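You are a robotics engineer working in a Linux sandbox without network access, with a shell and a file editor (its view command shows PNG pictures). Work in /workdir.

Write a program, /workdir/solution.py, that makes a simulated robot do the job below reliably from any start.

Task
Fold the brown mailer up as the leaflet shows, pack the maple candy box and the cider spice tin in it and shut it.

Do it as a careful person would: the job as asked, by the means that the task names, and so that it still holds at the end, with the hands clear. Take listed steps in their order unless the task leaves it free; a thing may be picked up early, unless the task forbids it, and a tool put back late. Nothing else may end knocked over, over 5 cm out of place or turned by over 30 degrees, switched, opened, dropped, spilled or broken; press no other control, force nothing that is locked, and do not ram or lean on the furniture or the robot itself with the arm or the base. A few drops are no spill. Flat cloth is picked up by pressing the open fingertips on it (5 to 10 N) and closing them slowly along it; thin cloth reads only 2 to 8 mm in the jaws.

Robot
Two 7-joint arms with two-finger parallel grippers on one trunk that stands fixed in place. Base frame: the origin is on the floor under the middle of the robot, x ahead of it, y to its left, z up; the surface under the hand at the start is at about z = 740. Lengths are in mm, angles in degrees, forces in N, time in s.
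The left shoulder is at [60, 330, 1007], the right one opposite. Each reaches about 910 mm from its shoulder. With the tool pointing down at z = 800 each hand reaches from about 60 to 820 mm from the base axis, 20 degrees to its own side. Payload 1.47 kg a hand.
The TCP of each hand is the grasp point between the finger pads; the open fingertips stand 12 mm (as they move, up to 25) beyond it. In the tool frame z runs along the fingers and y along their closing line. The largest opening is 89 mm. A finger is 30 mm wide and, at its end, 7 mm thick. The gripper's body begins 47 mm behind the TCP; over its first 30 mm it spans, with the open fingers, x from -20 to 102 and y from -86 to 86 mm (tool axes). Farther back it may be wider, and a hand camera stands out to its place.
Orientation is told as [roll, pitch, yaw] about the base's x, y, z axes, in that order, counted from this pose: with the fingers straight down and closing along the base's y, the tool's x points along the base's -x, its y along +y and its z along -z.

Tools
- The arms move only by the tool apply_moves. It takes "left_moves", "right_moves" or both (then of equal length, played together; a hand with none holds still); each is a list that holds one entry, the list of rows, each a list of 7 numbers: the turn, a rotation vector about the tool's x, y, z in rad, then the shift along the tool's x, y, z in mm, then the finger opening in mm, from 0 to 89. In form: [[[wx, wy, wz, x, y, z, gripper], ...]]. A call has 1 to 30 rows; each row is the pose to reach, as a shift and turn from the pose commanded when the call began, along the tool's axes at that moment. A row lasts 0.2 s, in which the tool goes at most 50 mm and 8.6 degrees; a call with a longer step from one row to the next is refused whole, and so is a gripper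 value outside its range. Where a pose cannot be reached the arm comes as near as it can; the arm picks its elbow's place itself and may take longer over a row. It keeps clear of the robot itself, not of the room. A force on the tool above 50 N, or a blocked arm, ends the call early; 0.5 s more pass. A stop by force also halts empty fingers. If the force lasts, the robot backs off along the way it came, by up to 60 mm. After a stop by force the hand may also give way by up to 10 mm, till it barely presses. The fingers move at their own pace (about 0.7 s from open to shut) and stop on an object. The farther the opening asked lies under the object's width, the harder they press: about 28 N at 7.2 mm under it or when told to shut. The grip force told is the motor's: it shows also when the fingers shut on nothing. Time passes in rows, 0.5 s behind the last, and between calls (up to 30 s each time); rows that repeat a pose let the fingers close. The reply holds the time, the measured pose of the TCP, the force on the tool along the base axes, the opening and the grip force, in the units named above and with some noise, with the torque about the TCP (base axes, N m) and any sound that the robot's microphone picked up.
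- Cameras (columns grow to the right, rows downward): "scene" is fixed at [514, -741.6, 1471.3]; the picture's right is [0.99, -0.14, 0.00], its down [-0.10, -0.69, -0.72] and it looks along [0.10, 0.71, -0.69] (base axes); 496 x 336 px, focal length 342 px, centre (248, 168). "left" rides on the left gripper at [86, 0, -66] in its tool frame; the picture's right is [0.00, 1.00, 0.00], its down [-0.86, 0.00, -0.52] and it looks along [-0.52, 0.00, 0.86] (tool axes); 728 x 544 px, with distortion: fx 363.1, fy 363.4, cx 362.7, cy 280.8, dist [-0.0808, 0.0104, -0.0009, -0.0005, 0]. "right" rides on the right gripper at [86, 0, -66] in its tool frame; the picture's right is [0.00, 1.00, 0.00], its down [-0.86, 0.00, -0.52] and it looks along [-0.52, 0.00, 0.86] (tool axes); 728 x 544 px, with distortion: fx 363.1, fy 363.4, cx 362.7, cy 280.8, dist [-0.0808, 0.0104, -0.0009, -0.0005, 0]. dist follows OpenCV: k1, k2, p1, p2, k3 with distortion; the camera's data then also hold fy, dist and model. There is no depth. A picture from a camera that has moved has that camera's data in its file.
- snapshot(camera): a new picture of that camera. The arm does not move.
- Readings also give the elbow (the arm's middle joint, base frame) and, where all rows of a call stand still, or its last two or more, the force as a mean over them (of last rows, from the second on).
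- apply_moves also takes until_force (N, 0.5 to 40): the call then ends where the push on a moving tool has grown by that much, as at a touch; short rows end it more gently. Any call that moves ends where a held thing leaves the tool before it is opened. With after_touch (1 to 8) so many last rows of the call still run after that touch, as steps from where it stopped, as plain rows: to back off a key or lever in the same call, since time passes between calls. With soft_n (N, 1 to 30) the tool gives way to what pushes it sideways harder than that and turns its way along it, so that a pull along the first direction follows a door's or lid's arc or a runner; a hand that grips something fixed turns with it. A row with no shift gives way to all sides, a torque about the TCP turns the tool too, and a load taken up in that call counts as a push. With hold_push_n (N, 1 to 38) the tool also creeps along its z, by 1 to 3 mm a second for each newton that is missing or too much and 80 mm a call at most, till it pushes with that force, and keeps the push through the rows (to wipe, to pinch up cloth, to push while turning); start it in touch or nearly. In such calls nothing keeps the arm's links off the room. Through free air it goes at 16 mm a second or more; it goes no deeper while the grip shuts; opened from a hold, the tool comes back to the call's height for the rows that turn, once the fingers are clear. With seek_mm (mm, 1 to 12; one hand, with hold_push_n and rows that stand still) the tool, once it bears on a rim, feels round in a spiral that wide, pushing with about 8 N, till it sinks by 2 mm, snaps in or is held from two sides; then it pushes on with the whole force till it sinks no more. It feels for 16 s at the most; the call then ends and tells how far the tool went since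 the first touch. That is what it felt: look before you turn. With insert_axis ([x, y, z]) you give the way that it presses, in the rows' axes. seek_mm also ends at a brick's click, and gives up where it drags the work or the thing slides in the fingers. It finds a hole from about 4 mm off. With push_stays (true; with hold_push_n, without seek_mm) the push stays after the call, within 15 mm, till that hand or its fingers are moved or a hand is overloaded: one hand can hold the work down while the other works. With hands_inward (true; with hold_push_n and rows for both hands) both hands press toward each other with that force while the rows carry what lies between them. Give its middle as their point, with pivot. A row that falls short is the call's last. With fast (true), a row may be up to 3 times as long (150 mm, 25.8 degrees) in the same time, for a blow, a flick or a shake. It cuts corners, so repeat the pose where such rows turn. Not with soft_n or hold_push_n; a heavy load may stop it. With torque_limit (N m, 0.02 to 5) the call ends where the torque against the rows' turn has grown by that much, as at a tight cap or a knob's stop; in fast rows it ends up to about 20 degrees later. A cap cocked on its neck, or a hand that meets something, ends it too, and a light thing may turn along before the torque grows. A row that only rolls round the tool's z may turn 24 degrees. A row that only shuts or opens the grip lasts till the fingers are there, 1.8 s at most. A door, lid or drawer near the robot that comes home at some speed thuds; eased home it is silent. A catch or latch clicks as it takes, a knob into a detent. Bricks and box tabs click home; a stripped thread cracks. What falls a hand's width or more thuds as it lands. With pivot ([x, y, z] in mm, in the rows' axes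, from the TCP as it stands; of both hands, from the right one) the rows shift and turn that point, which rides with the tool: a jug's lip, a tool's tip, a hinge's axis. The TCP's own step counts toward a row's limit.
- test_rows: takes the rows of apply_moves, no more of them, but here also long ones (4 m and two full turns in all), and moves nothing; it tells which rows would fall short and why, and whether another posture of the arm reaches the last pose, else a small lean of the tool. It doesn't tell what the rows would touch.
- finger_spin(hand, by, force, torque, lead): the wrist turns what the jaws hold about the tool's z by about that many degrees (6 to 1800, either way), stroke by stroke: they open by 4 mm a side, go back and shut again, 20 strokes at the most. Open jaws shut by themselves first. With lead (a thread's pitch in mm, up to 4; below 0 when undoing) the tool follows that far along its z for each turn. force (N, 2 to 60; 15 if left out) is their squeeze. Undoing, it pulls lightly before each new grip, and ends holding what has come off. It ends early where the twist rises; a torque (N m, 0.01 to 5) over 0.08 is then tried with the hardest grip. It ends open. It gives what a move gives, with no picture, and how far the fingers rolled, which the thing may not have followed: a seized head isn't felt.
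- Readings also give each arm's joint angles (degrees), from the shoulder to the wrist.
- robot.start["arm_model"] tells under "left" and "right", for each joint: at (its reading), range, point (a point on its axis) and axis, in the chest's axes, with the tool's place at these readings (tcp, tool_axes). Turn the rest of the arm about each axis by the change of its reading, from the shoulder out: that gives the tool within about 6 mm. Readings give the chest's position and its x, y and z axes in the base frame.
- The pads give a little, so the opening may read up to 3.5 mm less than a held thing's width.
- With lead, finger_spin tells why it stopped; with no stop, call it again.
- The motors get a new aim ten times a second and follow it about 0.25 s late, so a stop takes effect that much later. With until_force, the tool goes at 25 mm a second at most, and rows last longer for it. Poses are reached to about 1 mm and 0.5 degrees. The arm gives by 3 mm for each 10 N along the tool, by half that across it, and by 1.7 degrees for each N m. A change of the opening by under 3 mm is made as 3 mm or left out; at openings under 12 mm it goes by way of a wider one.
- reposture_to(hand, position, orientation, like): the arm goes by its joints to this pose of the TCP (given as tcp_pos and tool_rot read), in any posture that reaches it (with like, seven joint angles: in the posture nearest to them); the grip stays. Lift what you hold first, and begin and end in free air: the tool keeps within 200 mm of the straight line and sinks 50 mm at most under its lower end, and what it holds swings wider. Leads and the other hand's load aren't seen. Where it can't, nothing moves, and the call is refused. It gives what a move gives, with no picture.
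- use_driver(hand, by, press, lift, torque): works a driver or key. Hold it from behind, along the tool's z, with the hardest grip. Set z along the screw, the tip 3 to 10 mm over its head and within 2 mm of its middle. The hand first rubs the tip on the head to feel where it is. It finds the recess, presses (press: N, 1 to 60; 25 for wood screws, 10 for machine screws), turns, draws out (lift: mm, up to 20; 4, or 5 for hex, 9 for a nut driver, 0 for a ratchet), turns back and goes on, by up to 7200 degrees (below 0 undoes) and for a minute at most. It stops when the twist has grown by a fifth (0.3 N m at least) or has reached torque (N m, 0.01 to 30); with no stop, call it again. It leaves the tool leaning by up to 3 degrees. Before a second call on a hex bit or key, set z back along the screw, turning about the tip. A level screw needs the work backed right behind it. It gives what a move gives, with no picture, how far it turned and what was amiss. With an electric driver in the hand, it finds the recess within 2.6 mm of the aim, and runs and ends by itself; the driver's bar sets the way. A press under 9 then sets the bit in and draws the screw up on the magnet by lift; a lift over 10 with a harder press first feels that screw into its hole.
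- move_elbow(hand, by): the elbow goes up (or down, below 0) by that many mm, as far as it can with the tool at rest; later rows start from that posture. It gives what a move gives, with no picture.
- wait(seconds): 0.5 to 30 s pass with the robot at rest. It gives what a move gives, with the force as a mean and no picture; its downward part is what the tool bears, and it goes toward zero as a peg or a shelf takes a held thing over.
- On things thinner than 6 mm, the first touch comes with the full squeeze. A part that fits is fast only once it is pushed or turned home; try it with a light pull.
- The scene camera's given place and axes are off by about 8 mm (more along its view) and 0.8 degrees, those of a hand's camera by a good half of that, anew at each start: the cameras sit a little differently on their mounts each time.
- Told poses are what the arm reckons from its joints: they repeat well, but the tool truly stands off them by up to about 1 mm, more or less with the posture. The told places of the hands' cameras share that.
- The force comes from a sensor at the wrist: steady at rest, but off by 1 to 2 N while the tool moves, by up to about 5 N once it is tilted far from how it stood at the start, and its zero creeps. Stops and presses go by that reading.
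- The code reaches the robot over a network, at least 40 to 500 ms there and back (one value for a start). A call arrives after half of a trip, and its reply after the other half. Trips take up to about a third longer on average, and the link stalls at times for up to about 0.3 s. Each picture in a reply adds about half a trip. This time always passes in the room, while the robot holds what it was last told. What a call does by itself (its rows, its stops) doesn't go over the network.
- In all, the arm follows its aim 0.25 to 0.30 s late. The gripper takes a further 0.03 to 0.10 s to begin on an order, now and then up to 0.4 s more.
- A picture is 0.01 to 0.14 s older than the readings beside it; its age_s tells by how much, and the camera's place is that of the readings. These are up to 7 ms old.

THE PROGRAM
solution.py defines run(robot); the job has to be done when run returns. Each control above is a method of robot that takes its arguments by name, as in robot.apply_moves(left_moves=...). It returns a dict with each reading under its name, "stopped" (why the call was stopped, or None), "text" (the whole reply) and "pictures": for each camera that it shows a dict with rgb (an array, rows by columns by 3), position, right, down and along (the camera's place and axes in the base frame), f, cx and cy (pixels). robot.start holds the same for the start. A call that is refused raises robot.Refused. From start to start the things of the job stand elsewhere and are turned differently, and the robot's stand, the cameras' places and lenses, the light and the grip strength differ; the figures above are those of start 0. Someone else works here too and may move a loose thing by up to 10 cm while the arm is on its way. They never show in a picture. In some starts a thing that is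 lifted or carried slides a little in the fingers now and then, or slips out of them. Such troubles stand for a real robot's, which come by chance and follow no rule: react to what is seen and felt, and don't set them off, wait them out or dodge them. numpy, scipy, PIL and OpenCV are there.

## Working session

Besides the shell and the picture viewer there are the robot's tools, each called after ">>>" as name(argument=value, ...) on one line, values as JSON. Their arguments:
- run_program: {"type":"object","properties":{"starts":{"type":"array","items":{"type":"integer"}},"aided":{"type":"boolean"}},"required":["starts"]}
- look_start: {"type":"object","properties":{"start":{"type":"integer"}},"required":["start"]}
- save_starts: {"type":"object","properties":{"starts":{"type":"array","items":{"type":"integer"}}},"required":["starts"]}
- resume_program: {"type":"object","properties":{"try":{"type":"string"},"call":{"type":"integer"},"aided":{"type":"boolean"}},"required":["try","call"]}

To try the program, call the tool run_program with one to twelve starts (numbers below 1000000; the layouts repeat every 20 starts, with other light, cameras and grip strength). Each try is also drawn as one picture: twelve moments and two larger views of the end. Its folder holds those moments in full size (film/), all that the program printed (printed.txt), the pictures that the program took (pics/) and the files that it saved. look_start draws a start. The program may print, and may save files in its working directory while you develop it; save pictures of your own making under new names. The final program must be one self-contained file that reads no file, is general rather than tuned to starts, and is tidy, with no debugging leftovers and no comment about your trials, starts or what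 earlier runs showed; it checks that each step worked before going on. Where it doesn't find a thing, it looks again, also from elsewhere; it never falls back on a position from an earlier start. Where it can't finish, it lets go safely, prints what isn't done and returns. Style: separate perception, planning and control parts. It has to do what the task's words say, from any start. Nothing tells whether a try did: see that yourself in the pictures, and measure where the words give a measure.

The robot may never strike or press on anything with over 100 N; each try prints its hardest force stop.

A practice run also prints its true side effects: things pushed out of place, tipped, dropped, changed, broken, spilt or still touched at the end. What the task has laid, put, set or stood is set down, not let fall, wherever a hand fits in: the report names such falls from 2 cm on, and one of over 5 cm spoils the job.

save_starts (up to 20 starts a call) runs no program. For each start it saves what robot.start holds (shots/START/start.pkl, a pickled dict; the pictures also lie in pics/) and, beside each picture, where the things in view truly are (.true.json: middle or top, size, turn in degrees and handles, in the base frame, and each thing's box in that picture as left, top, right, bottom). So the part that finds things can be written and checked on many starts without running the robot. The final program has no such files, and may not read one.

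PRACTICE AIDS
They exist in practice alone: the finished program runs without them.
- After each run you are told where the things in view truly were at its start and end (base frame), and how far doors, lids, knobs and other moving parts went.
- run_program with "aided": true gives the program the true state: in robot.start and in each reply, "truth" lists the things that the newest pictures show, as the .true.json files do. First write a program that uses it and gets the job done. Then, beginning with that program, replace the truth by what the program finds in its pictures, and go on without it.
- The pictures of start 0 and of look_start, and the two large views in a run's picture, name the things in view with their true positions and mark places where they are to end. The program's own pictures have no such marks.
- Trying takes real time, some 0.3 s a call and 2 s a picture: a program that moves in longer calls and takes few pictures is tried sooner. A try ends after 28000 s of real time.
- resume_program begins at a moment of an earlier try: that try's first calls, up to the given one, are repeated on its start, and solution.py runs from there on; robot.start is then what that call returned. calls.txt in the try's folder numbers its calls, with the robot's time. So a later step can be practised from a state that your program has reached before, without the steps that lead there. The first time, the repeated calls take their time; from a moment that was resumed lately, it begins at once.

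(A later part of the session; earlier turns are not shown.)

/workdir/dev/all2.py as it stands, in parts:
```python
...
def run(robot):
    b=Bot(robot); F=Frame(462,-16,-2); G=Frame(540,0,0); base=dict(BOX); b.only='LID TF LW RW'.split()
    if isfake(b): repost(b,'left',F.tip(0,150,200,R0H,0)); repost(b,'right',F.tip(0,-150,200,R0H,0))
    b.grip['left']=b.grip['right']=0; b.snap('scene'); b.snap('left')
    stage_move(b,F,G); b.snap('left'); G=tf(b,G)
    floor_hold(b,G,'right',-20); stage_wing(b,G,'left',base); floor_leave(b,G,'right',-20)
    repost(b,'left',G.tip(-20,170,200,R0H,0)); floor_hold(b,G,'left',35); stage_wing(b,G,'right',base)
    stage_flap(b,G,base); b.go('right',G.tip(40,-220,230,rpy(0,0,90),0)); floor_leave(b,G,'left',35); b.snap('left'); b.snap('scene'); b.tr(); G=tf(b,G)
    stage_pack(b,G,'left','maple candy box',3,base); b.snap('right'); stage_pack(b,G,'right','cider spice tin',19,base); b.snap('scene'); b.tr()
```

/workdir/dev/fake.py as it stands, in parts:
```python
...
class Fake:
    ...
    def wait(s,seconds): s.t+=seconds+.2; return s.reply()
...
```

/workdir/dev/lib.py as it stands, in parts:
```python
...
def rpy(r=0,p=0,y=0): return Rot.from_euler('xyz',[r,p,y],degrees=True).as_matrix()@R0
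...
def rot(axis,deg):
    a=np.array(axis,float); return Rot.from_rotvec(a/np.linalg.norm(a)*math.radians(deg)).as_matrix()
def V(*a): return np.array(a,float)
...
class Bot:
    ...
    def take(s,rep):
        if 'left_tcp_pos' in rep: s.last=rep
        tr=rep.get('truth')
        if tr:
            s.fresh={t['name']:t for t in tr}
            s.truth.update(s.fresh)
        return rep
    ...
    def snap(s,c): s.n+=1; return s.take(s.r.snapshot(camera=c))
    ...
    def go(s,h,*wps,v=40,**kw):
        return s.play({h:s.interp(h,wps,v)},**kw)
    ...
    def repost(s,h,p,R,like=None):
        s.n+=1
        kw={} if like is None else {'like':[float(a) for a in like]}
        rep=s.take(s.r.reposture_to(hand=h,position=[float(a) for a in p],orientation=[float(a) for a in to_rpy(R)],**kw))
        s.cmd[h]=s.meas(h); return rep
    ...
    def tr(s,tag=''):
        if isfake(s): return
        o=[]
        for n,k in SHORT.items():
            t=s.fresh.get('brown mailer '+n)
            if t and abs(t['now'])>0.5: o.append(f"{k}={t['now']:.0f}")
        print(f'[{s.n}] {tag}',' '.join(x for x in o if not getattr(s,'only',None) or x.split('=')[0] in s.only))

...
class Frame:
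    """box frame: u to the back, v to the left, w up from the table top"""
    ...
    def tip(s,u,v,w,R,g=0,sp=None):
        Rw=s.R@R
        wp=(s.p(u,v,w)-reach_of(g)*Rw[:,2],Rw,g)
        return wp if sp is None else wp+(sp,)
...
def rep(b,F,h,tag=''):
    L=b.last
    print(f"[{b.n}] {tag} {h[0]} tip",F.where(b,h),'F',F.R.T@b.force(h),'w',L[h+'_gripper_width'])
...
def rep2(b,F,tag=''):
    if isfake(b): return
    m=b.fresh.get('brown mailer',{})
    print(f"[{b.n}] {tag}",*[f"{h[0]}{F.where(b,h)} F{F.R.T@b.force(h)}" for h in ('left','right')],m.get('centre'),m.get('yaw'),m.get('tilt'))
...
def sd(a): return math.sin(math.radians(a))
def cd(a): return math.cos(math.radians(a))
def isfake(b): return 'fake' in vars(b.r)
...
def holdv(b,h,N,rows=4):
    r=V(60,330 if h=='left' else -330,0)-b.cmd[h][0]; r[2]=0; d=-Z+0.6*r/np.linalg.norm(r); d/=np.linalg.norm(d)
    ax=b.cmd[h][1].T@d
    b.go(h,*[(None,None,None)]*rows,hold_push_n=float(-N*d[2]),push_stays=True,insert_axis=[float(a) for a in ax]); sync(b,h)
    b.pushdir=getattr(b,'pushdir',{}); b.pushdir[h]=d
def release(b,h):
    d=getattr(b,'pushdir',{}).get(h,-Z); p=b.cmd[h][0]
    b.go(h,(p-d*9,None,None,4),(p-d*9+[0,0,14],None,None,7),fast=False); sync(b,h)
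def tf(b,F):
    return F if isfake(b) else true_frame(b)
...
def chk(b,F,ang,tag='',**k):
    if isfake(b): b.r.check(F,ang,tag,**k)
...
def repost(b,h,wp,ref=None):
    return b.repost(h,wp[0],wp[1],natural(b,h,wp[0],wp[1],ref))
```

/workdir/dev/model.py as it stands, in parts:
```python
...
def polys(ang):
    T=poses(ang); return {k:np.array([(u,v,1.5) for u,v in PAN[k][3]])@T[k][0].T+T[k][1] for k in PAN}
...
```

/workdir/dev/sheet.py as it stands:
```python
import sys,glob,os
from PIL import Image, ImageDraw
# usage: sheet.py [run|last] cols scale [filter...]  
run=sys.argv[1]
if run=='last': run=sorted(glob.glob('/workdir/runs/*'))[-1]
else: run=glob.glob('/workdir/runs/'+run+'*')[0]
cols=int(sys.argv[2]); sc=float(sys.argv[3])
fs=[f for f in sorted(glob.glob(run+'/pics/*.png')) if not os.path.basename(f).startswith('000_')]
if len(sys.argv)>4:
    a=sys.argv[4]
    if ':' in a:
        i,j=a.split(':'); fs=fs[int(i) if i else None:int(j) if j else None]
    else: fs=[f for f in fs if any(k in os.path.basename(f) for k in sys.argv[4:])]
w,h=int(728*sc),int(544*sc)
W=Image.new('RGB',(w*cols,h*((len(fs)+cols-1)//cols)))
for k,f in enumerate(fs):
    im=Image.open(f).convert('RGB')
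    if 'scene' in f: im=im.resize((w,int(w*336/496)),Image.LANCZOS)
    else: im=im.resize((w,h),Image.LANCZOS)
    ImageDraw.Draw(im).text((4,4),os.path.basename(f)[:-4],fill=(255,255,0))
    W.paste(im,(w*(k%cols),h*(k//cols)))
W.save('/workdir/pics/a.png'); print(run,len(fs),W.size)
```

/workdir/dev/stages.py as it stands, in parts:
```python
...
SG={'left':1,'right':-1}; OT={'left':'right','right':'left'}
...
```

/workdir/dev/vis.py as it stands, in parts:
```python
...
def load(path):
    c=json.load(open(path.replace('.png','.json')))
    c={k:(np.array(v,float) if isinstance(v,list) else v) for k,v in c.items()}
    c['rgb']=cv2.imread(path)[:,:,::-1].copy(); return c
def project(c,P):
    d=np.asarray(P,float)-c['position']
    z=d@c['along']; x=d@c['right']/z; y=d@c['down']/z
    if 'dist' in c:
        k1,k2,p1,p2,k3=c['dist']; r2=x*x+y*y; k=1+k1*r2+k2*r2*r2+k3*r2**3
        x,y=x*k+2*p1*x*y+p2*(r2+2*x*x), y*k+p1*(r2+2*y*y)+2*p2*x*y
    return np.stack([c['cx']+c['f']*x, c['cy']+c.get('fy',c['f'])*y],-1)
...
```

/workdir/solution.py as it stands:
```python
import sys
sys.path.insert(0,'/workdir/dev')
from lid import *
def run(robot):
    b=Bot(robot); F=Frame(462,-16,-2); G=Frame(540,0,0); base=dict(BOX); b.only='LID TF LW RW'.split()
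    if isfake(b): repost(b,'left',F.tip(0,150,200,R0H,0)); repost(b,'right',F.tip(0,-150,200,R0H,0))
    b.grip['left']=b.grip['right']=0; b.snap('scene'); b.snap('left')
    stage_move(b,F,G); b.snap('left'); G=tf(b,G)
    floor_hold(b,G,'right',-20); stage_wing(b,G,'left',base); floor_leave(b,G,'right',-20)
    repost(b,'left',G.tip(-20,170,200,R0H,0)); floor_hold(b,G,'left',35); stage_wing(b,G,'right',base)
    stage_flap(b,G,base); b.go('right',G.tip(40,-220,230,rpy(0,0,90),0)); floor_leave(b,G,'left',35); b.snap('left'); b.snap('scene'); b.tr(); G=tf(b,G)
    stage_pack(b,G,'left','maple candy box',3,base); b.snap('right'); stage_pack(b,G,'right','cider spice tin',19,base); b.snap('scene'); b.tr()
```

View /workdir/pics/a.png

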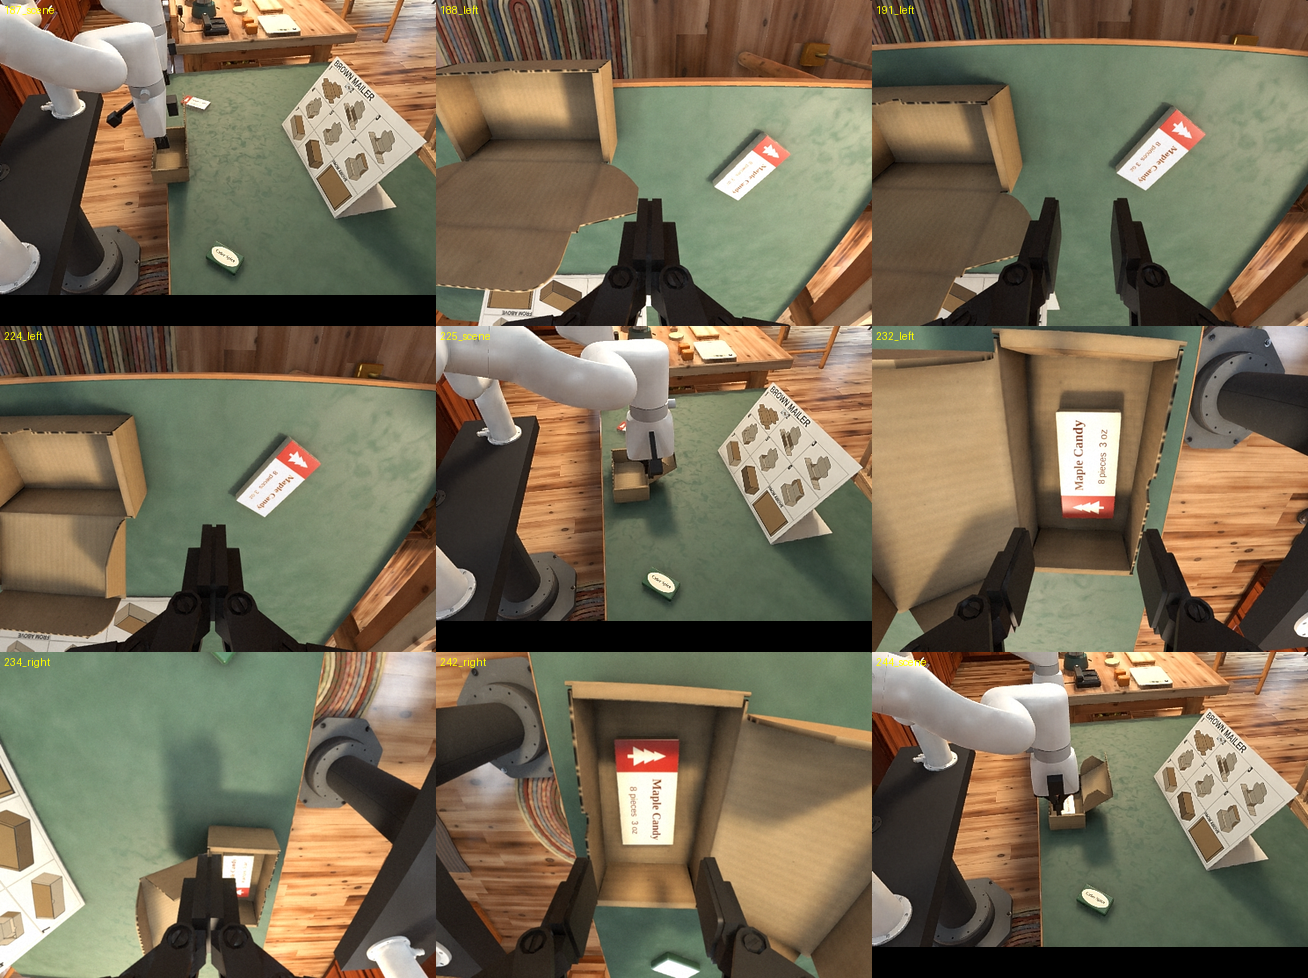

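```bash
cd /workdir; ls runs/030_start0 runs/030_start0/film runs/030_start0/pics; python3 - <<'E'
import json
for f in ['225_scene','234_right','242_right','243_scene','232_left']:
    import glob
    for g in glob.glob(f'runs/030_start0/pics/{f}*.json'):
        d=json.load(open(g)); print(g,{k:v for k,v in d.items() if k in('position','along','age_s')})
d=json.load(open('shots/0/pics/000_scene.true.json'))
for t in d['things']:
    if 'mailer ' not in t['name'] or 'inside' in t['name']: print(t)
print({k:v for k,v in d.items() if k!='things'})
E
```

```text
runs/030_start0:
calls.txt
film
film.png
pics
printed.txt
solution.py

runs/030_start0/film:
00_238s.png
01_251s.png
02_267s.png
03_293s.png
04_309s.png
05_326s.png
06_344s.png
07_364s.png
08_383s.png
09_408s.png
10_422s.png
11_422s.png

runs/030_start0/pics:
187_scene.json
187_scene.png
188_left.json
188_left.png
191_left.json
191_left.png
224_left.json
224_left.png
225_scene.json
225_scene.png
232_left.json
232_left.png
234_right.json
234_right.png
242_right.json
242_right.png
244_scene.json
244_scene.png
runs/030_start0/pics/225_scene.json {'position': [514.0, -741.6, 1471.3], 'along': [0.1024, 0.713, -0.6937], 'age_s': 0.118}
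runs/030_start0/pics/234_right.json {'position': [578.5, -305.3, 1059.4], 'along': [0.0058, 0.5157, -0.8568], 'age_s': 0.022}
runs/030_start0/pics/242_right.json {'position': [539.2, 88.9, 948.8], 'along': [-0.0138, -0.5188, -0.8548], 'age_s': 0.025}
runs/030_start0/pics/232_left.json {'position': [535.6, -84.7, 946.9], 'along': [0.0124, 0.517, -0.8559], 'age_s': 0.037}
{'name': 'brown mailer', 'centre': [600.0, -109.0, 741.0], 'size': [196.0, 108.0, 3.0], 'yaw': -91.0, 'tilt': 0, 'foot_top_z': [740.0, 743.0], 'box': [224, 174, 272, 232]}
{'name': 'maple candy box', 'centre': [568.0, 284.0, 748.0], 'size': [110.0, 55.0, 16.0], 'yaw': -34.0, 'tilt': 0, 'foot_top_z': [740.0, 756.0], 'box': [205, 109, 240, 128]}
{'name': 'brown mailer inside', 'top': [604.0, -109.0, 743.0], 'size': [152.0, 81.0], 'yaw': -91.0}
{'name': 'cider spice tin', 'centre': [582.0, -384.0, 748.0], 'size': [85.0, 52.0, 16.0], 'yaw': -41.0, 'tilt': 0, 'foot_top_z': [740.0, 756.0], 'box': [234, 274, 278, 314]}
{'time_s': 0.0}
```

```bash
cd /workdir; python3 - <<'E'
from PIL import Image
fs=['runs/030_start0/film/08_383s.png','runs/030_start0/film/09_408s.png','runs/030_start0/film/10_422s.png']
ims=[Image.open(f).convert('RGB') for f in fs]; print(ims[0].size)
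w,h=ims[0].size
box=(int(w*.35),int(h*.4),int(w*.7),h)
cs=[i.crop(box).resize(((box[2]-box[0])*2,(box[3]-box[1])*2),Image.LANCZOS) for i in ims]
W=Image.new('RGB',(sum(c.width for c in cs),cs[0].height))
for k,c in enumerate(cs): W.paste(c,(k*c.width,0))
W.save('pics/a.png')
E
```

```text
(640, 400)
```

View /workdir/pics/a.png

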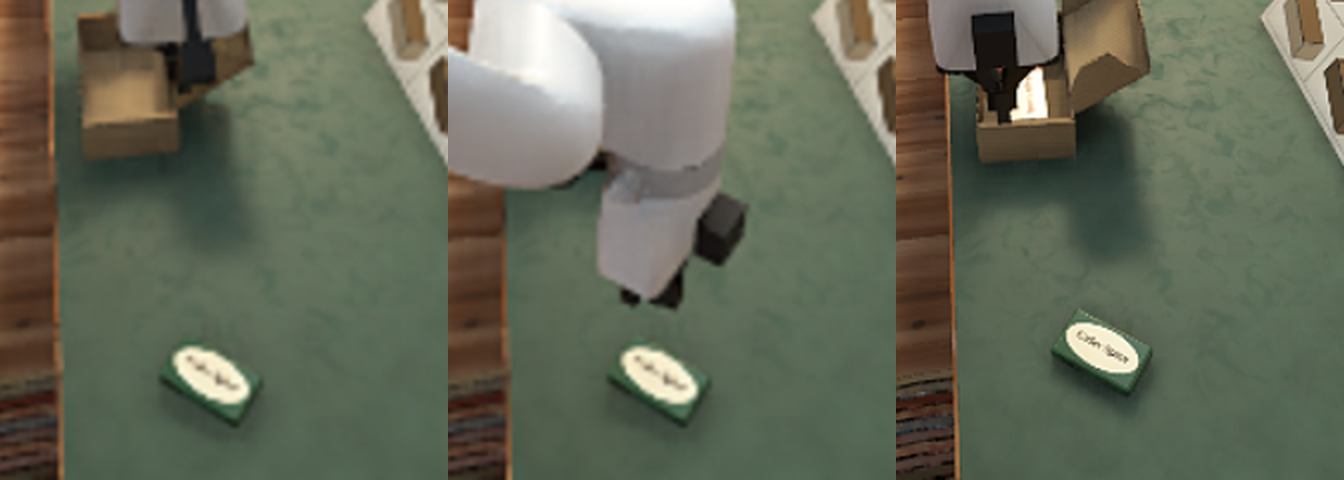

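```bash
cd /workdir
cat > dev/ovl.py <<'E'
import sys; sys.path.insert(0,'/workdir/dev')
from lib import *
import model,vis,cv2
BOX=dict(BW=90,FW=90,LFE=90,LBE=90,RFE=90,RBE=90,LO=90,LT=90,LI=90,RO=90,RT=90,RI=90)
def ovl(path,F,ang,keys=None,col=(255,0,255)):
    c=vis.load(path); im=c['rgb'][:,:,::-1].copy()
    for k,P in model.polys(ang).items():
        if keys and k not in keys: continue
        Q=np.vstack([np.linspace(a,b,12) for a,b in zip(P,np.roll(P,-1,0))])@F.R.T+F.C
        cv2.polylines(im,[(vis.project(c,Q)*16).astype(np.int32)],True,col,1,cv2.LINE_AA,4)
    return im
E
python3 - <<'E'
import sys; sys.path.insert(0,'/workdir/dev')
from ovl import *
K=['FL','LT','RT','FW','BW']
a=[ovl(f'runs/030_start0/pics/{f}.png',Frame(536.7,2,-1),BOX,K) for f in ('224_left','232_left','242_right')]
cv2.imwrite('pics/a.png',np.hstack([a[0][:,:400],a[1][:,150:600],a[2][:,150:600]]))
E
```

```text
(no output)
```

View /workdir/pics/a.png

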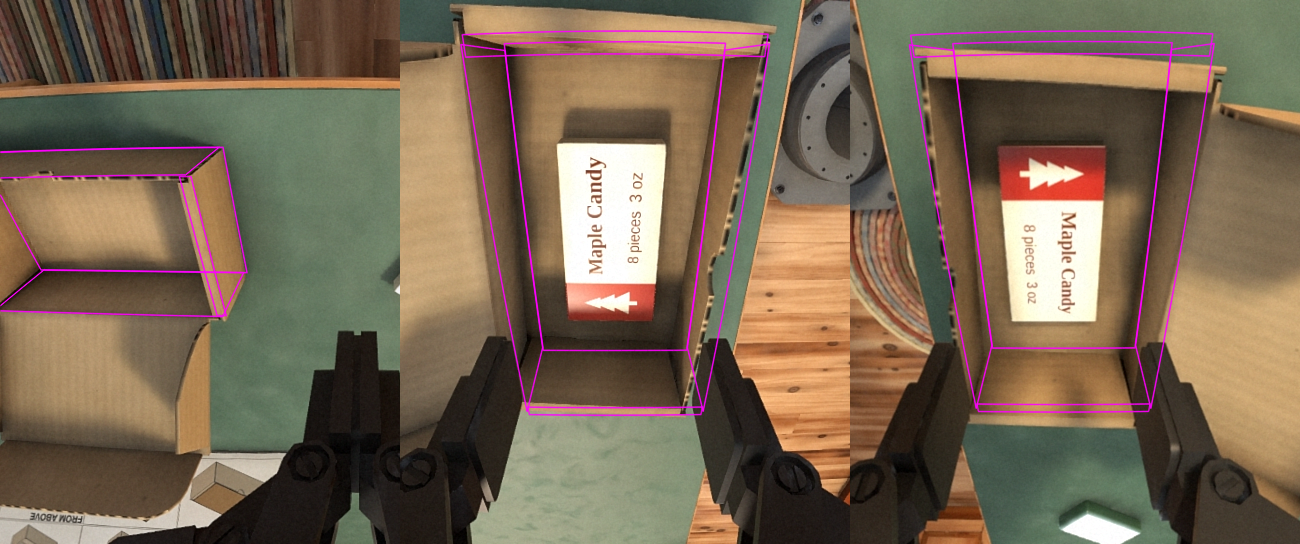

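```bash
cd /workdir; cat >> dev/lid.py <<'E'

def stage_pack(b,G,h,name,zb,base):
    s=SG[h]
    def where():
        t=b.truth[name]; long=t['yaw']+(0 if t['size'][0]>t['size'][1] else 90)
        return Frame(*t['centre'][:2],0),rpy(0,0,s*90+(long-s*90+90)%180-90),min(t['size'][:2])
    T,R,W=where(); repost(b,h,T.tip(0,0,150,R,W)); b.go(h,(None,None,84)); b.snap(h); T,R,W=where()
    b.go(h,(T.tip(0,0,35,R,W)[0],R,84)); b.snap(h); T,R,W=where()
    p=T.tip(0,0,6,R,W); b.go(h,(p[0],R,84,20),(None,None,W-8),N,N,N); rep(b,T,h,'grip')
    b.carrying=1; R2=rpy(0,0,s*90); g=W-8
    up=lambda wp:(wp[0],wp[1],g)+tuple(wp[3:])
    b.go(h,up(T.tip(0,0,140,R,W,25)),up(G.tip(-15,s*130,140,R2,W,35)),up(G.tip(1,0,135,R2,W,30))); b.snap(h)
    b.go(h,up(G.tip(1,0,35,R2,W,15)),up(G.tip(1,0,max(17,zb+6),R2,W,4))); rep(b,G,h,'down'); b.carrying=0
    b.go(h,(None,None,W+5),N,N); chk(b,G,base,'put'); b.go(h,G.tip(1,0,140,R2,W+5,20)); b.snap(h); print(b.truth[name]['centre'],b.truth[name]['yaw'])
    b.go(h,G.tip(-20,s*220,200,R2,0))
def lid_pt(psi,s): return V(54-(104-s)*cd(psi)+1.5*sd(psi),0,60.5+(104-s)*sd(psi)+1.5*cd(psi))
def flap_pt(psi,f,r): a=psi-f; return V(54-104*cd(psi)-r*cd(a)+1.5*sd(a),0,60.5+104*sd(psi)+r*sd(a)+1.5*cd(a))
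def close_R(t): return rot(Y,t)@rpy(0,0,90)
def lid_push(F,psi,s,t,g,v=-10,sp=20):
    R=close_R(t); al=90-psi+t; P=lid_pt(psi,s)+V(0,v,0)
    P=P+R[:,1]*(s*sd(min(al,0)))+V(sd(psi),0,cd(psi))*7*max(0,-cd(al))
    return F.tip(*(P+R[:,1]*g/2),R,g,sp)
def corner_grip(F,psi,f,s=40,r=32,v=-10,sp=8):
    a,c=lid_pt(psi,s),flap_pt(psi,f,r); d=c-a
    return F.tip(*((a+c)/2+V(0,v,0)),close_R(math.degrees(math.atan2(d[2],-d[0]))),np.linalg.norm(d),sp)
RSH=rot(X,-8)@rpy(0,0,-90)
def side_hold(b,F):
    repost(b,'left',F.tip(-10,150,170,RSH,0))
    b.go('left',F.tip(-10,109,100,RSH,0),F.tip(-10,108,67,RSH,0,15),F.tip(-10,108,61,RSH,0,3)); holdv(b,'left',22)
def stage_close(b,F,base):
    h='right'; L=lambda psi,f=64:{**base,'LID':90-psi,'TF':f}
    p=lid_push(F,158,18,35,85); repost(b,h,(p[0]+[0,-60,130],p[1]))
    b.go(h,(p[0]-p[1][:,2]*90,p[1],85),p); chk(b,F,L(145),'behind')
    for seg in ([(145,18,35,85),(130,22,33,85),(115,28,30,85),(100,34,30,85),(90,38,30,85)],[(75,40,30,85),(60,40,30,85)]):
        b.go(h,*[lid_push(F,*a) for a in seg]); rep2(b,F,seg[-1]); b.tr(); chk(b,F,L(seg[-1][0]),seg[-1])
    b.snap(h)
    for seg in ([(58,64),(50,76),(44,90),(38,104),(35,116)],[(30,116),(24,114)]):
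        b.go(h,*[corner_grip(F,*a) for a in seg]); rep2(b,F,seg[-1]); b.tr(); chk(b,F,L(*seg[-1]),seg[-1]); b.snap(h)
    for seg in ([(23,40,-10,62),(21,38,5,70)],[(14,34,12,70),(7,30,12,70),(0,28,12,70)]):
        b.go(h,*[lid_push(F,*a,sp=6) for a in seg]); rep2(b,F,seg[-1]); b.tr(); chk(b,F,L(seg[-1][0],90+seg[-1][0]*.5),seg[-1])
    b.snap(h); b.take(b.r.wait(seconds=5))
    up(b,h,50,v=6); b.tr('free'); b.go(h,F.tip(-35,-10,110,close_R(0),0),N,N,F.tip(-35,-10,66,close_R(0),0,10)); b.tr('above')
    b.go(h,F.tip(-35,-10,54,close_R(0),0,2),until_force=12); rep2(b,F,'press'); b.tr()
    b.go(h,F.tip(-35,-10,130,close_R(0),0,10)); b.tr('free'); b.snap(h)
E
cat > dev/all3.py <<'E'
import sys
sys.path.insert(0,'/workdir/dev')
from lid import *
def run(robot):
    b=Bot(robot); G=Frame(540,-4,-4); base=dict(BOX,LID=-55,TF=64,LW=90,RW=95); b.only='LID TF LW RW'.split()
    if isfake(b): repost(b,'left',G.tip(-20,220,200,rpy(0,0,90),0)); repost(b,'right',G.tip(40,-220,230,rpy(0,0,90),0))
    b.grip['left']=b.grip['right']=0; b.snap('scene'); b.snap('left'); G=tf(b,G)
    stage_pack(b,G,'right','cider spice tin',19,base); b.snap('left'); G=tf(b,G)
    side_hold(b,G); rep2(b,G,'hold'); chk(b,G,base,'hold')
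    stage_close(b,G,base); release(b,'left'); b.go('left',G.tip(-20,190,200,RSH,0)); b.take(b.r.wait(seconds=3)); b.snap('scene'); b.tr()
E
python3 dev/fake.py 0 440 dev/all3.py | cut -c1-200
```

```text
    #1 repost left [13, 4, 0, 113, 0, 63, -81] err 0
    #2 repost right [11, 8, 1, 103, 0, 69, 106] err 0
    #3 repost right [-8, 13, 2, 109, -1, 57, -144] err 0
    #4 t=10 n=1 r: J7m31 low158pad-1 q[-8,13,2,109,-1,57,-144] 
    #5 t=11 n=3 r: J7m31 low43pad-1 q[-8,24,2,115,-1,41,-144] 
    #6 t=13 n=6 r: J7m31 low5pad-1 q[-8,28,2,116,-2,37,-144] 
[10] grip r tip [0.  0.  4.8] F [0. 0. 0.] w 44.0
    #7 t=18 n=19 r: J7m31 low27pad-1 q[23,25,13,96,-7,60,-48] gap33cam/cam
    #8 t=21 n=10 r: J4m80 low24pad-1 q[24,35,12,101,-9,46,-46] gap47cam/cam
[13] down r tip [ 1.  -0.  23.8] F [0. 0. 0.] w 44.0
    #9 t=22 n=3 r: J4m80 low26pad-1 q[24,35,12,101,-9,46,-46] 
      chk put
    #10 t=24 n=6 r: J4m81 low45pad-1 q[23,25,13,95,-6,60,-48] gap29cam/cam
[582.0, -384.0, 748.0] -41.0
    #11 t=26 n=6 r: J4m61 low149pad-1 q[7,-2,6,120,0,62,-73] gap52cam/cam
    #12 repost left [17, 9, 1, 113, 9, 57, 99] err 0
    #13 t=31 n=8 l: J4m64 low59pad-1 q[20,20,3,117,10,41,101] 
    #14 t=33 n=4 l: J4m64 low59pad-1 q[20,20,3,117,10,41,101] 
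      chk hold l.pad-1/LO:0 l.pad-1/LT:0 l.pad-1/LI:2Traceback (most recent call last):
  File "/workdir/dev/fake.py", line 82, in <module>
    m.run(Fake(int(sys.argv[1]),float(sys.argv[2]) if len(sys.argv)>2 else 440))
    ~~~~~^^^^^^^^^^^^^^^^^^^^^^^^^^^^^^^^^^^^^^^^^^^^^^^^^^^^^^^^^^^^^^^^^^^^^^^
  File "/workdir/dev/all3.py", line 10, in run
    stage_close(b,G,base); release(b,'left'); b.go('left',G.tip(-20,190,200,RSH,0)); b.take(b.r.wait(seconds=3)); b.snap('scene'); b.tr()
    ~~~~~~~~~~~^^^^^^^^^^
  File "/workdir/dev/lid.py", line 78, in stage_close
    p=lid_push(F,158,18,35,85); repost(b,h,(p[0]+[0,-60,130],p[1]))
                                ~~~~~~^^^^^^^^^^^^^^^^^^^^^^^^^^^^^
  File "/workdir/dev/lib.py", line 187, in repost
    return b.repost(h,wp[0],wp[1],natural(b,h,wp[0],wp[1],ref))
                                  ~~~~~~~^^^^^^^^^^^^^^^^^^^^^
  File "/workdir/dev/lib.py", line 185, in natural
    return best[1]
           ~~~~^^^
TypeError: 'NoneType' object is not subscriptable
```

```bash
cd /workdir; python3 - <<'E'
s=open('dev/lid.py').read()
s=s.replace("p=lid_push(F,158,18,35,85); repost(b,h,(p[0]+[0,-60,130],p[1]))\n    b.go(h,(p[0]-p[1][:,2]*90,p[1],85),p)","p=lid_push(F,145,11,12,85,-40); p=(p[0]+[12,0,0],)+p[1:]; repost(b,h,(p[0]+[-40,-60,110],close_R(0)))\n    b.go(h,(p[0]+[0,0,75],close_R(3),85),p)")
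s=s.replace("[(145,18,35,85),(130,22,33,85),(115,28,30,85),(100,34,30,85),(90,38,30,85)],[(75,40,30,85),(60,40,30,85)]","[(145,11,12,85,-40),(130,14,12,85,-35),(115,22,14,85,-30),(100,30,16,85,-25),(90,35,18,85,-20)],[(75,40,24,85),(60,40,30,85)]")
open('dev/lid.py','w').write(s)
s=open('dev/all3.py').read()
s=s.replace("b.grip['left']=b.grip['right']=0; b.snap('scene');","b.grip['left']=b.grip['right']=0; b.go('left',G.tip(-20,220,200,rpy(0,0,0),0)); b.snap('scene');")
open('dev/all3.py','w').write(s)
E
python3 dev/fake.py 0 440 dev/all3.py | cut -c1-200 | tail -42
```

```text
    #1 repost left [13, 4, 0, 113, 0, 63, -81] err 0
    #2 repost right [11, 8, 1, 103, 0, 69, 106] err 0
    #3 t=9 n=12 l: J7m5 low200pad-1 q[10,4,3,113,0,63,-170] 
    #4 repost right [-8, 13, 2, 109, -1, 57, -144] err 0
    #5 t=13 n=1 r: J7m31 low158pad-1 q[-8,13,2,109,-1,57,-144] 
    #6 t=14 n=3 r: J7m31 low43pad-1 q[-8,24,2,115,-1,41,-144] 
    #7 t=16 n=6 r: J7m31 low5pad-1 q[-8,28,2,116,-2,37,-144] 
[11] grip r tip [0.  0.  4.8] F [0. 0. 0.] w 44.0
    #8 t=21 n=19 r: J7m31 low27pad-1 q[23,25,13,96,-7,60,-48] 
    #9 t=24 n=10 r: J4m80 low24pad-1 q[24,35,12,101,-9,46,-46] 
[14] down r tip [ 1.  -0.  23.8] F [0. 0. 0.] w 44.0
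    #10 t=25 n=3 r: J4m80 low26pad-1 q[24,35,12,101,-9,46,-46] 
      chk put
    #11 t=27 n=6 r: J4m81 low45pad-1 q[23,25,13,95,-6,60,-48] 
[582.0, -384.0, 748.0] -41.0
    #12 t=29 n=6 r: J4m61 low149pad-1 q[7,-2,6,120,0,62,-73] 
    #13 repost left [17, 9, 1, 113, 9, 57, 99] err 0
    #14 t=34 n=8 l: J4m64 low59pad-1 q[20,20,3,117,10,41,101] 
    #15 t=36 n=4 l: J4m64 low59pad-1 q[20,20,3,117,10,41,101] 
      chk hold l.pad-1/LO:0 l.pad-1/LT:0 l.pad-1/LI:2
    #16 repost right [21, 23, 1, 84, 0, 73, 112] err 0
    #17 t=41 n=7 r: J4m51 low109pad-1 q[22,55,3,48,3,87,117] 
      chk behind l.pad-1/LO:0 l.pad-1/LT:0 l.pad-1/LI:2 r.body/TF:3
    #18 t=43 n=8 r: J7m54 low109pad-1 q[24,39,5,72,6,84,121] gap46box/box
      chk (90, 35, 18, 85, -20) l.box/TF:2 l.pad-1/LO:0 l.pad-1/LT:0 l.pad-1/LI:2 r.pad-1/LID:-1
    #19 t=45 n=2 r: J7m53 low113pad-1 q[23,48,7,60,11,98,122] gap31box/box
      chk (60, 40, 30, 85) l.pad-1/LO:0 l.pad-1/LT:0 l.pad-1/LI:2 l.pad1/LW:6 r.pad-1/LID:-1
    #20 t=47 n=9 r: J7m33 low87pad1 q[39,18,-2,117,-14,36,142] gap24box/box
      chk (35, 116) l.pad-1/LO:0 l.pad-1/LT:0 l.pad-1/LI:2 l.pad-1/LW:4 r.pad-1/LID:-1 r.pad1/TF:-1
    #21 t=49 n=4 r: J7m14 low68pad1 q[47,17,-9,125,-33,25,161] gap23box/box
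      chk (24, 114) l.pad-1/LO:0 l.pad-1/LT:0 l.pad-1/LI:2 l.pad-1/LW:4 r.pad-1/LID:1 r.pad1/TF:1
    #22 t=50 n=4 r: J7m26 low70pad1 q[31,24,4,105,2,55,128] gap22box/box
      chk (21, 38, 5, 70) l.pad-1/LO:0 l.pad-1/LT:0 l.pad-1/LI:2 l.pad-1/LW:4 r.pad-1/LID:1
    #23 t=52 n=5 r: J7m50 low62pad-1 q[29,28,5,101,6,60,125] gap20box/box
      chk (0, 28, 12, 70) l.pad-1/LID:5 l.pad-1/LO:0 l.pad-1/LT:0 l.pad-1/LI:2 l.pad1/LW:5 r.pad-1/LID:0
    #24 t=60 n=9 r: J7m49 low68pad-1 q[29,24,5,99,6,67,126] gap21box/box
    #25 t=62 n=9 r: J7m44 low66pad-1 q[33,24,3,109,-2,47,131] gap21box/box
    #26 t=64 n=6 r: J7m44 low54pad-1 q[33,25,3,109,-2,45,131] gap21box/box
    #27 t=67 n=8 r: J7m44 low63pad-1 q[33,19,3,105,-1,56,131] gap21box/box
    #28 t=68 n=5 l: J4m65 low61pad-1 q[20,19,3,115,10,44,102] gap24box/box
    #29 t=70 n=4 l: J4m65 low110pad-1 q[14,4,-1,114,9,62,95] gap41box/box
```

```bash
cd /workdir; python3 - <<'E'
s=open('dev/lid.py').read()
s=s.replace("RSH=rot(X,-8)@rpy(0,0,-90)","RSH=rot(Y,-12)@rot(X,-9)@rpy(0,0,-90)")
s=s.replace("F.tip(-10,109,100,RSH,0),F.tip(-10,108,67,RSH,0,15),F.tip(-10,108,61,RSH,0,3)","F.tip(-28,109,100,RSH,0),F.tip(-28,108,67,RSH,0,15),F.tip(-28,108,61,RSH,0,3)")
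s=s.replace("r=32,v=-10,sp=8","r=32,v=-25,sp=8").replace("g,v=-10,sp=20","g,v=-25,sp=20").replace("(90,35,18,85,-20)","(90,35,18,85)").replace("F.tip(-35,-10,","F.tip(-35,-25,")
open('dev/lid.py','w').write(s)
E
python3 dev/fake.py 0 440 dev/all3.py | cut -c1-200 | tail -26; cp dev/all3.py solution.py
```

```text
    #12 t=29 n=6 r: J4m61 low149pad-1 q[7,-2,6,120,0,62,-73] 
    #13 repost left [19, 1, 0, 126, 9, 39, 98] err 0
    #14 t=34 n=8 l: J4m48 low57pad-1 q[22,12,3,133,10,20,102] 
    #15 t=36 n=4 l: J4m48 low57pad-1 q[22,12,3,133,10,20,102] 
      chk hold l.pad-1/LFE:3 l.pad-1/LO:-1 l.pad-1/LT:-1 l.pad-1/LI:1
    #16 repost right [21, 23, 1, 84, 0, 73, 112] err 0
    #17 t=41 n=7 r: J4m51 low109pad-1 q[22,55,3,48,3,87,117] 
      chk behind l.pad-1/LFE:3 l.pad-1/LO:-1 l.pad-1/LT:-1 l.pad-1/LI:1 r.body/TF:3
    #18 t=43 n=8 r: J7m54 low109pad-1 q[24,39,5,73,6,84,121] 
      chk (90, 35, 18, 85) l.pad-1/LFE:3 l.pad-1/LO:-1 l.pad-1/LT:-1 l.pad-1/LI:1 r.pad-1/LID:-1
    #19 t=45 n=2 r: J7m54 low113pad-1 q[22,45,7,64,11,97,121] 
      chk (60, 40, 30, 85) l.pad-1/LFE:3 l.pad-1/LO:-1 l.pad-1/LT:-1 l.pad-1/LI:1 r.pad-1/LID:-1
    #20 t=47 n=9 r: J7m34 low87pad1 q[37,16,-1,119,-15,35,141] gap40box/box
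      chk (35, 116) l.pad-1/LFE:3 l.pad-1/LO:-1 l.pad-1/LT:-1 l.pad-1/LI:1 l.pad1/LW:4 r.pad-1/LID:-1 r.pad1/TF:-1
    #21 t=49 n=4 r: J7m14 low68pad1 q[45,15,-8,127,-35,24,161] gap38box/box
      chk (24, 114) l.pad-1/LFE:3 l.pad-1/LO:-1 l.pad-1/LT:-1 l.pad-1/LI:1 l.pad-1/LW:4 r.pad-1/LID:1 r.pad1/TF:1
    #22 t=50 n=4 r: J7m27 low70pad1 q[30,23,4,107,2,54,127] gap38box/box
      chk (21, 38, 5, 70) l.pad-1/LFE:3 l.pad-1/LO:-1 l.pad-1/LT:-1 l.pad-1/LI:1 l.pad-1/LW:4 r.pad-1/LID:1
    #23 t=52 n=5 r: J7m51 low62pad-1 q[28,27,5,104,6,59,124] gap37box/box
      chk (0, 28, 12, 70) l.pad-1/LID:4 l.pad-1/LFE:3 l.pad-1/LO:-1 l.pad-1/LT:-1 l.pad-1/LI:1 l.pad-1/LW:4 r.pad-1/LID:0
    #24 t=60 n=9 r: J7m51 low68pad-1 q[28,23,5,101,6,66,124] gap37box/box
    #25 t=62 n=9 r: J7m45 low66pad-1 q[31,22,3,111,-2,46,130] gap37box/box
    #26 t=64 n=6 r: J7m45 low54pad-1 q[31,24,3,112,-2,45,130] gap37box/box
    #27 t=67 n=8 r: J7m45 low63pad-1 q[31,17,3,108,-1,55,129] gap37box/box
    #28 t=68 n=5 l: J4m48 low60pad-1 q[22,10,3,132,9,24,102] gap41box/box
    #29 t=70 n=4 l: J4m49 low108pad-1 q[16,-5,-2,127,9,45,93] gap57box/box
```

>>> resume_program(try="030_start0", call=187, aided=true)

```text
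start 0: the program ran to its end; ended at 480 s after 42 calls; force stops 0; side effects: none; picture: runs/031_start0/film.png
truly, at the start (base frame, mm): brown mailer middle [600.0, -109.0, 741.0], turned -91.0 degrees; maple candy box middle [568.0, 284.0, 748.0], turned -34.0 degrees; brown mailer inside top [604.0, -109.0, 743.0], turned -91.0 degrees; cider spice tin middle [582.0, -384.0, 748.0], turned -41.0 degrees; brown mailer right front ear middle [516.0, -226.0, 741.0], turned to -0.0 degrees (shut 90.0, open 0.0); brown mailer right inner wall middle [597.0, -302.0, 741.0], turned to 0.0 degrees (shut 90.0, open 0.0); brown mailer right wall top middle [597.0, -270.0, 741.0], turned to 0.0 degrees (shut 90.0, open 0.0); brown mailer right outer wall middle [598.0, -237.0, 741.0], turned to -0.0 degrees (shut 90.0, open 0.0); brown mailer front wall middle [517.0, -108.0, 741.0], turned to 0.0 degrees (shut 90.0, open 0.0); brown mailer right back ear middle [680.0, -229.0, 741.0], turned to 0.0 degrees (shut 90.0, open 0.0); brown mailer back wall middle [684.0, -111.0, 741.0], turned to -0.0 degrees (shut 90.0, open 0.0); brown mailer left front ear middle [520.0, 11.0, 741.0], turned to -0.0 degrees (shut 90.0, open 0.0); brown mailer right lid wing middle [764.0, -221.0, 741.0], turned to 0.0 degrees (shut 90.0, open 0.0); brown mailer left inner wall middle [604.0, 84.0, 741.0], turned to 0.0 degrees (shut 90.0, open 0.0); brown mailer left wall top middle [603.0, 52.0, 741.0], turned to 0.0 degrees (shut 90.0, open 0.0); brown mailer left outer wall middle [603.0, 19.0, 741.0], turned to -0.0 degrees (shut 90.0, open 0.0)
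truly, at the end (base frame, mm): brown mailer middle [540.0, -4.0, 741.0], turned -93.0 degrees; maple candy box middle [536.0, 2.0, 751.0], turned -91.0 degrees; brown mailer inside top [544.0, -4.0, 743.0], turned -93.0 degrees; cider spice tin middle [542.0, -2.0, 767.0], turned -94.0 degrees; brown mailer tuck flap middle [487.0, -1.0, 860.0], turned to 53.7 degrees (shut 90.0, open 0.0); brown mailer lid middle [553.0, -4.0, 834.0], turned to 50.0 degrees (shut 90.0, open 0.0); brown mailer right lid wing middle [534.0, -88.0, 817.0], turned to 95.9 degrees (shut 90.0, open 0.0); brown mailer right wall top middle [535.0, -99.0, 800.0], turned to 92.7 degrees (shut 90.0, open 0.0); brown mailer front wall middle [487.0, -1.0, 771.0], turned to 90.8 degrees (shut 90.0, open 0.0); brown mailer left lid wing middle [544.0, 83.0, 817.0], turned to 91.3 degrees (shut 90.0, open 0.0); brown mailer right front ear middle [505.0, -97.0, 769.0], turned to 89.5 degrees (shut 90.0, open 0.0); brown mailer right inner wall middle [535.0, -95.0, 771.0], turned to 86.6 degrees (shut 90.0, open 0.0); brown mailer right outer wall middle [535.0, -102.0, 771.0], turned to 89.5 degrees (shut 90.0, open 0.0); brown mailer back wall middle [594.0, -7.0, 771.0], turned to 90.9 degrees (shut 90.0, open 0.0); brown mailer left wall top middle [546.0, 91.0, 801.0], turned to 83.8 degrees (shut 90.0, open 0.0); brown mailer right back ear middle [565.0, -100.0, 769.0], turned to 89.5 degrees (shut 90.0, open 0.0)
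truly, parts that move: brown mailer right front ear turns from 90 (shut) to 0 (open) degrees: -0 at the start, -0 to 89.5 on the way, 89.5 at the end; brown mailer right inner wall turns from 90 (shut) to 0 (open) degrees: 0 at the start, 0 to 86.6 on the way, 86.6 at the end; brown mailer right wall top turns from 90 (shut) to 0 (open) degrees: 0 at the start, 0 to 92.9 on the way, 92.7 at the end; brown mailer right outer wall turns from 90 (shut) to 0 (open) degrees: -0 at the start, -0 to 89.6 on the way, 89.5 at the end; brown mailer front wall turns from 90 (shut) to 0 (open) degrees: 0 at the start, 0 to 90.9 on the way, 90.8 at the end; brown mailer right back ear turns from 90 (shut) to 0 (open) degrees: 0 at the start, 0 to 89.5 on the way, 89.5 at the end; brown mailer back wall turns from 90 (shut) to 0 (open) degrees: -0 at the start, -0 to 91.3 on the way, 90.9 at the end; brown mailer left front ear turns from 90 (shut) to 0 (open) degrees: -0 at the start, -0 to 89.5 on the way, 89.5 at the end
frame [540.3  -4. ] -4.0
[9] grip r tip [ 0.7 -0.   5.1] F [0.  0.2 0.3] w 52.0
[12] down r tip [ 1.6  0.  24.3] F [ 0.1  0.1 -0.3] w 52.0
[542.0, -2.0, 767.0] -94.0
frame [540.3  -4. ] -4.0
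[20] hold l[-28.2 107.6  61.7] F[ 3.2 -2.8 17.2] r[ -19.4 -219.7  200.4] F[0.1 0.2 0.3] [540.0, -4.0, 742.0] -94.0 0
[23] (90, 35, 18, 85) l[-28.5 107.8  61.6] F[ 3.1 -2.4 19. ] r[ 15.3 -25.  143.4] F[1.1 0.4 1.2] [540.0, -4.0, 742.0] -94.0 0
[23]  LID=-3 LW=91 RW=96 TF=64
[24] (60, 40, 30, 85) l[-28.6 107.8  61.6] F[ 3.7 -2.5 18.4] r[-13.8 -26.1 138. ] F[1.  0.7 0.7] [540.0, -4.0, 742.0] -94.0 0
[24]  LID=27 LW=91 RW=96 TF=64
[26] (35, 116) l[-28.6 107.6  61.6] F[ 3.3 -2.9 18.3] r[-18.6 -25.6  94.2] F[-2.4  0.5  2.8] [539.0, -4.0, 741.0] -94.0 0
[26]  LID=53 LW=91 RW=96 TF=117
[28] (24, 114) l[-28.7 107.7  61.6] F[ 3.2 -2.9 18. ] r[-22.5 -25.4  80.4] F[-0.5  0.4  2.6] [539.0, -4.0, 741.0] -94.0 0
[28]  LID=63 LW=91 RW=96 TF=117
[30] (21, 38, 5, 70) l[-28.8 107.7  61.6] F[ 2.3 -2.3 19.5] r[-41.5 -25.9  88.5] F[ 0.3 -0.7  2.6] [539.0, -4.0, 741.0] -94.0 0
[30]  LID=67 LW=91 RW=96 TF=68
[31] (0, 28, 12, 70) l[-28.9 107.7  61.6] F[ 2.8 -2.5 18.7] r[-53.6 -25.1  74.3] F[ 2.7 -1.2  6.9] [538.0, -4.0, 741.0] -95.0 0
[31]  LID=85 LW=91 RW=96 TF=58
[33] free LID=54 LW=91 RW=96 TF=57
[34] above LID=86 LW=91 RW=96 TF=55
  NOTE 35 ['stopped in row 6 (right hand): touch']
[35] press l[-29.  108.   61.6] F[ 2.5 -2.  19. ] r[-34.8 -25.   67.2] F[-1.  -0.3  2.9] [540.0, -4.0, 741.0] -93.0 0
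[35]  LID=86 LW=91 RW=96 TF=47
[36] free LID=50 LW=91 RW=96 TF=54
[40]  LID=50 LW=91 RW=96 TF=54
```

```bash
cd /workdir; python3 dev/sheet.py last 3 0.6 3:12; tail -43 runs/031_start0/calls.txt | awk '{printf "%s:%s:%s  ",$1,$2,substr($4,1,5)}'
```

```text
/workdir/runs/031_start0 9 (1308, 978)
187:401.8:apply  188:405.0:apply  189:405.1:snaps  190:405.2:snaps  191:411.1:repos  192:412.5:apply  193:412.6:snaps  194:413.9:apply  195:413.9:snaps  196:417.0:apply  197:421.4:apply  198:421.5:snaps  199:424.2:apply  200:425.6:apply  201:427.6:apply  202:427.7:snaps  203:430.4:apply  204:430.4:snaps  205:436.7:repos  206:438.9:apply  207:440.3:apply  208:444.9:repos  209:446.7:apply  210:448.9:apply  211:451.0:apply  212:451.1:snaps  213:454.1:apply  214:454.2:snaps  215:455.7:apply  216:455.8:snaps  217:457.2:apply  218:458.9:apply  219:458.9:snaps  220:464.6:wait  221:467.0:apply  222:469.5:apply  223:471.2:apply  224:473.2:apply  225:473.3:snaps  226:475.0:apply  227:476.4:apply  228:480.0:wait  229:480.1:snaps  
```

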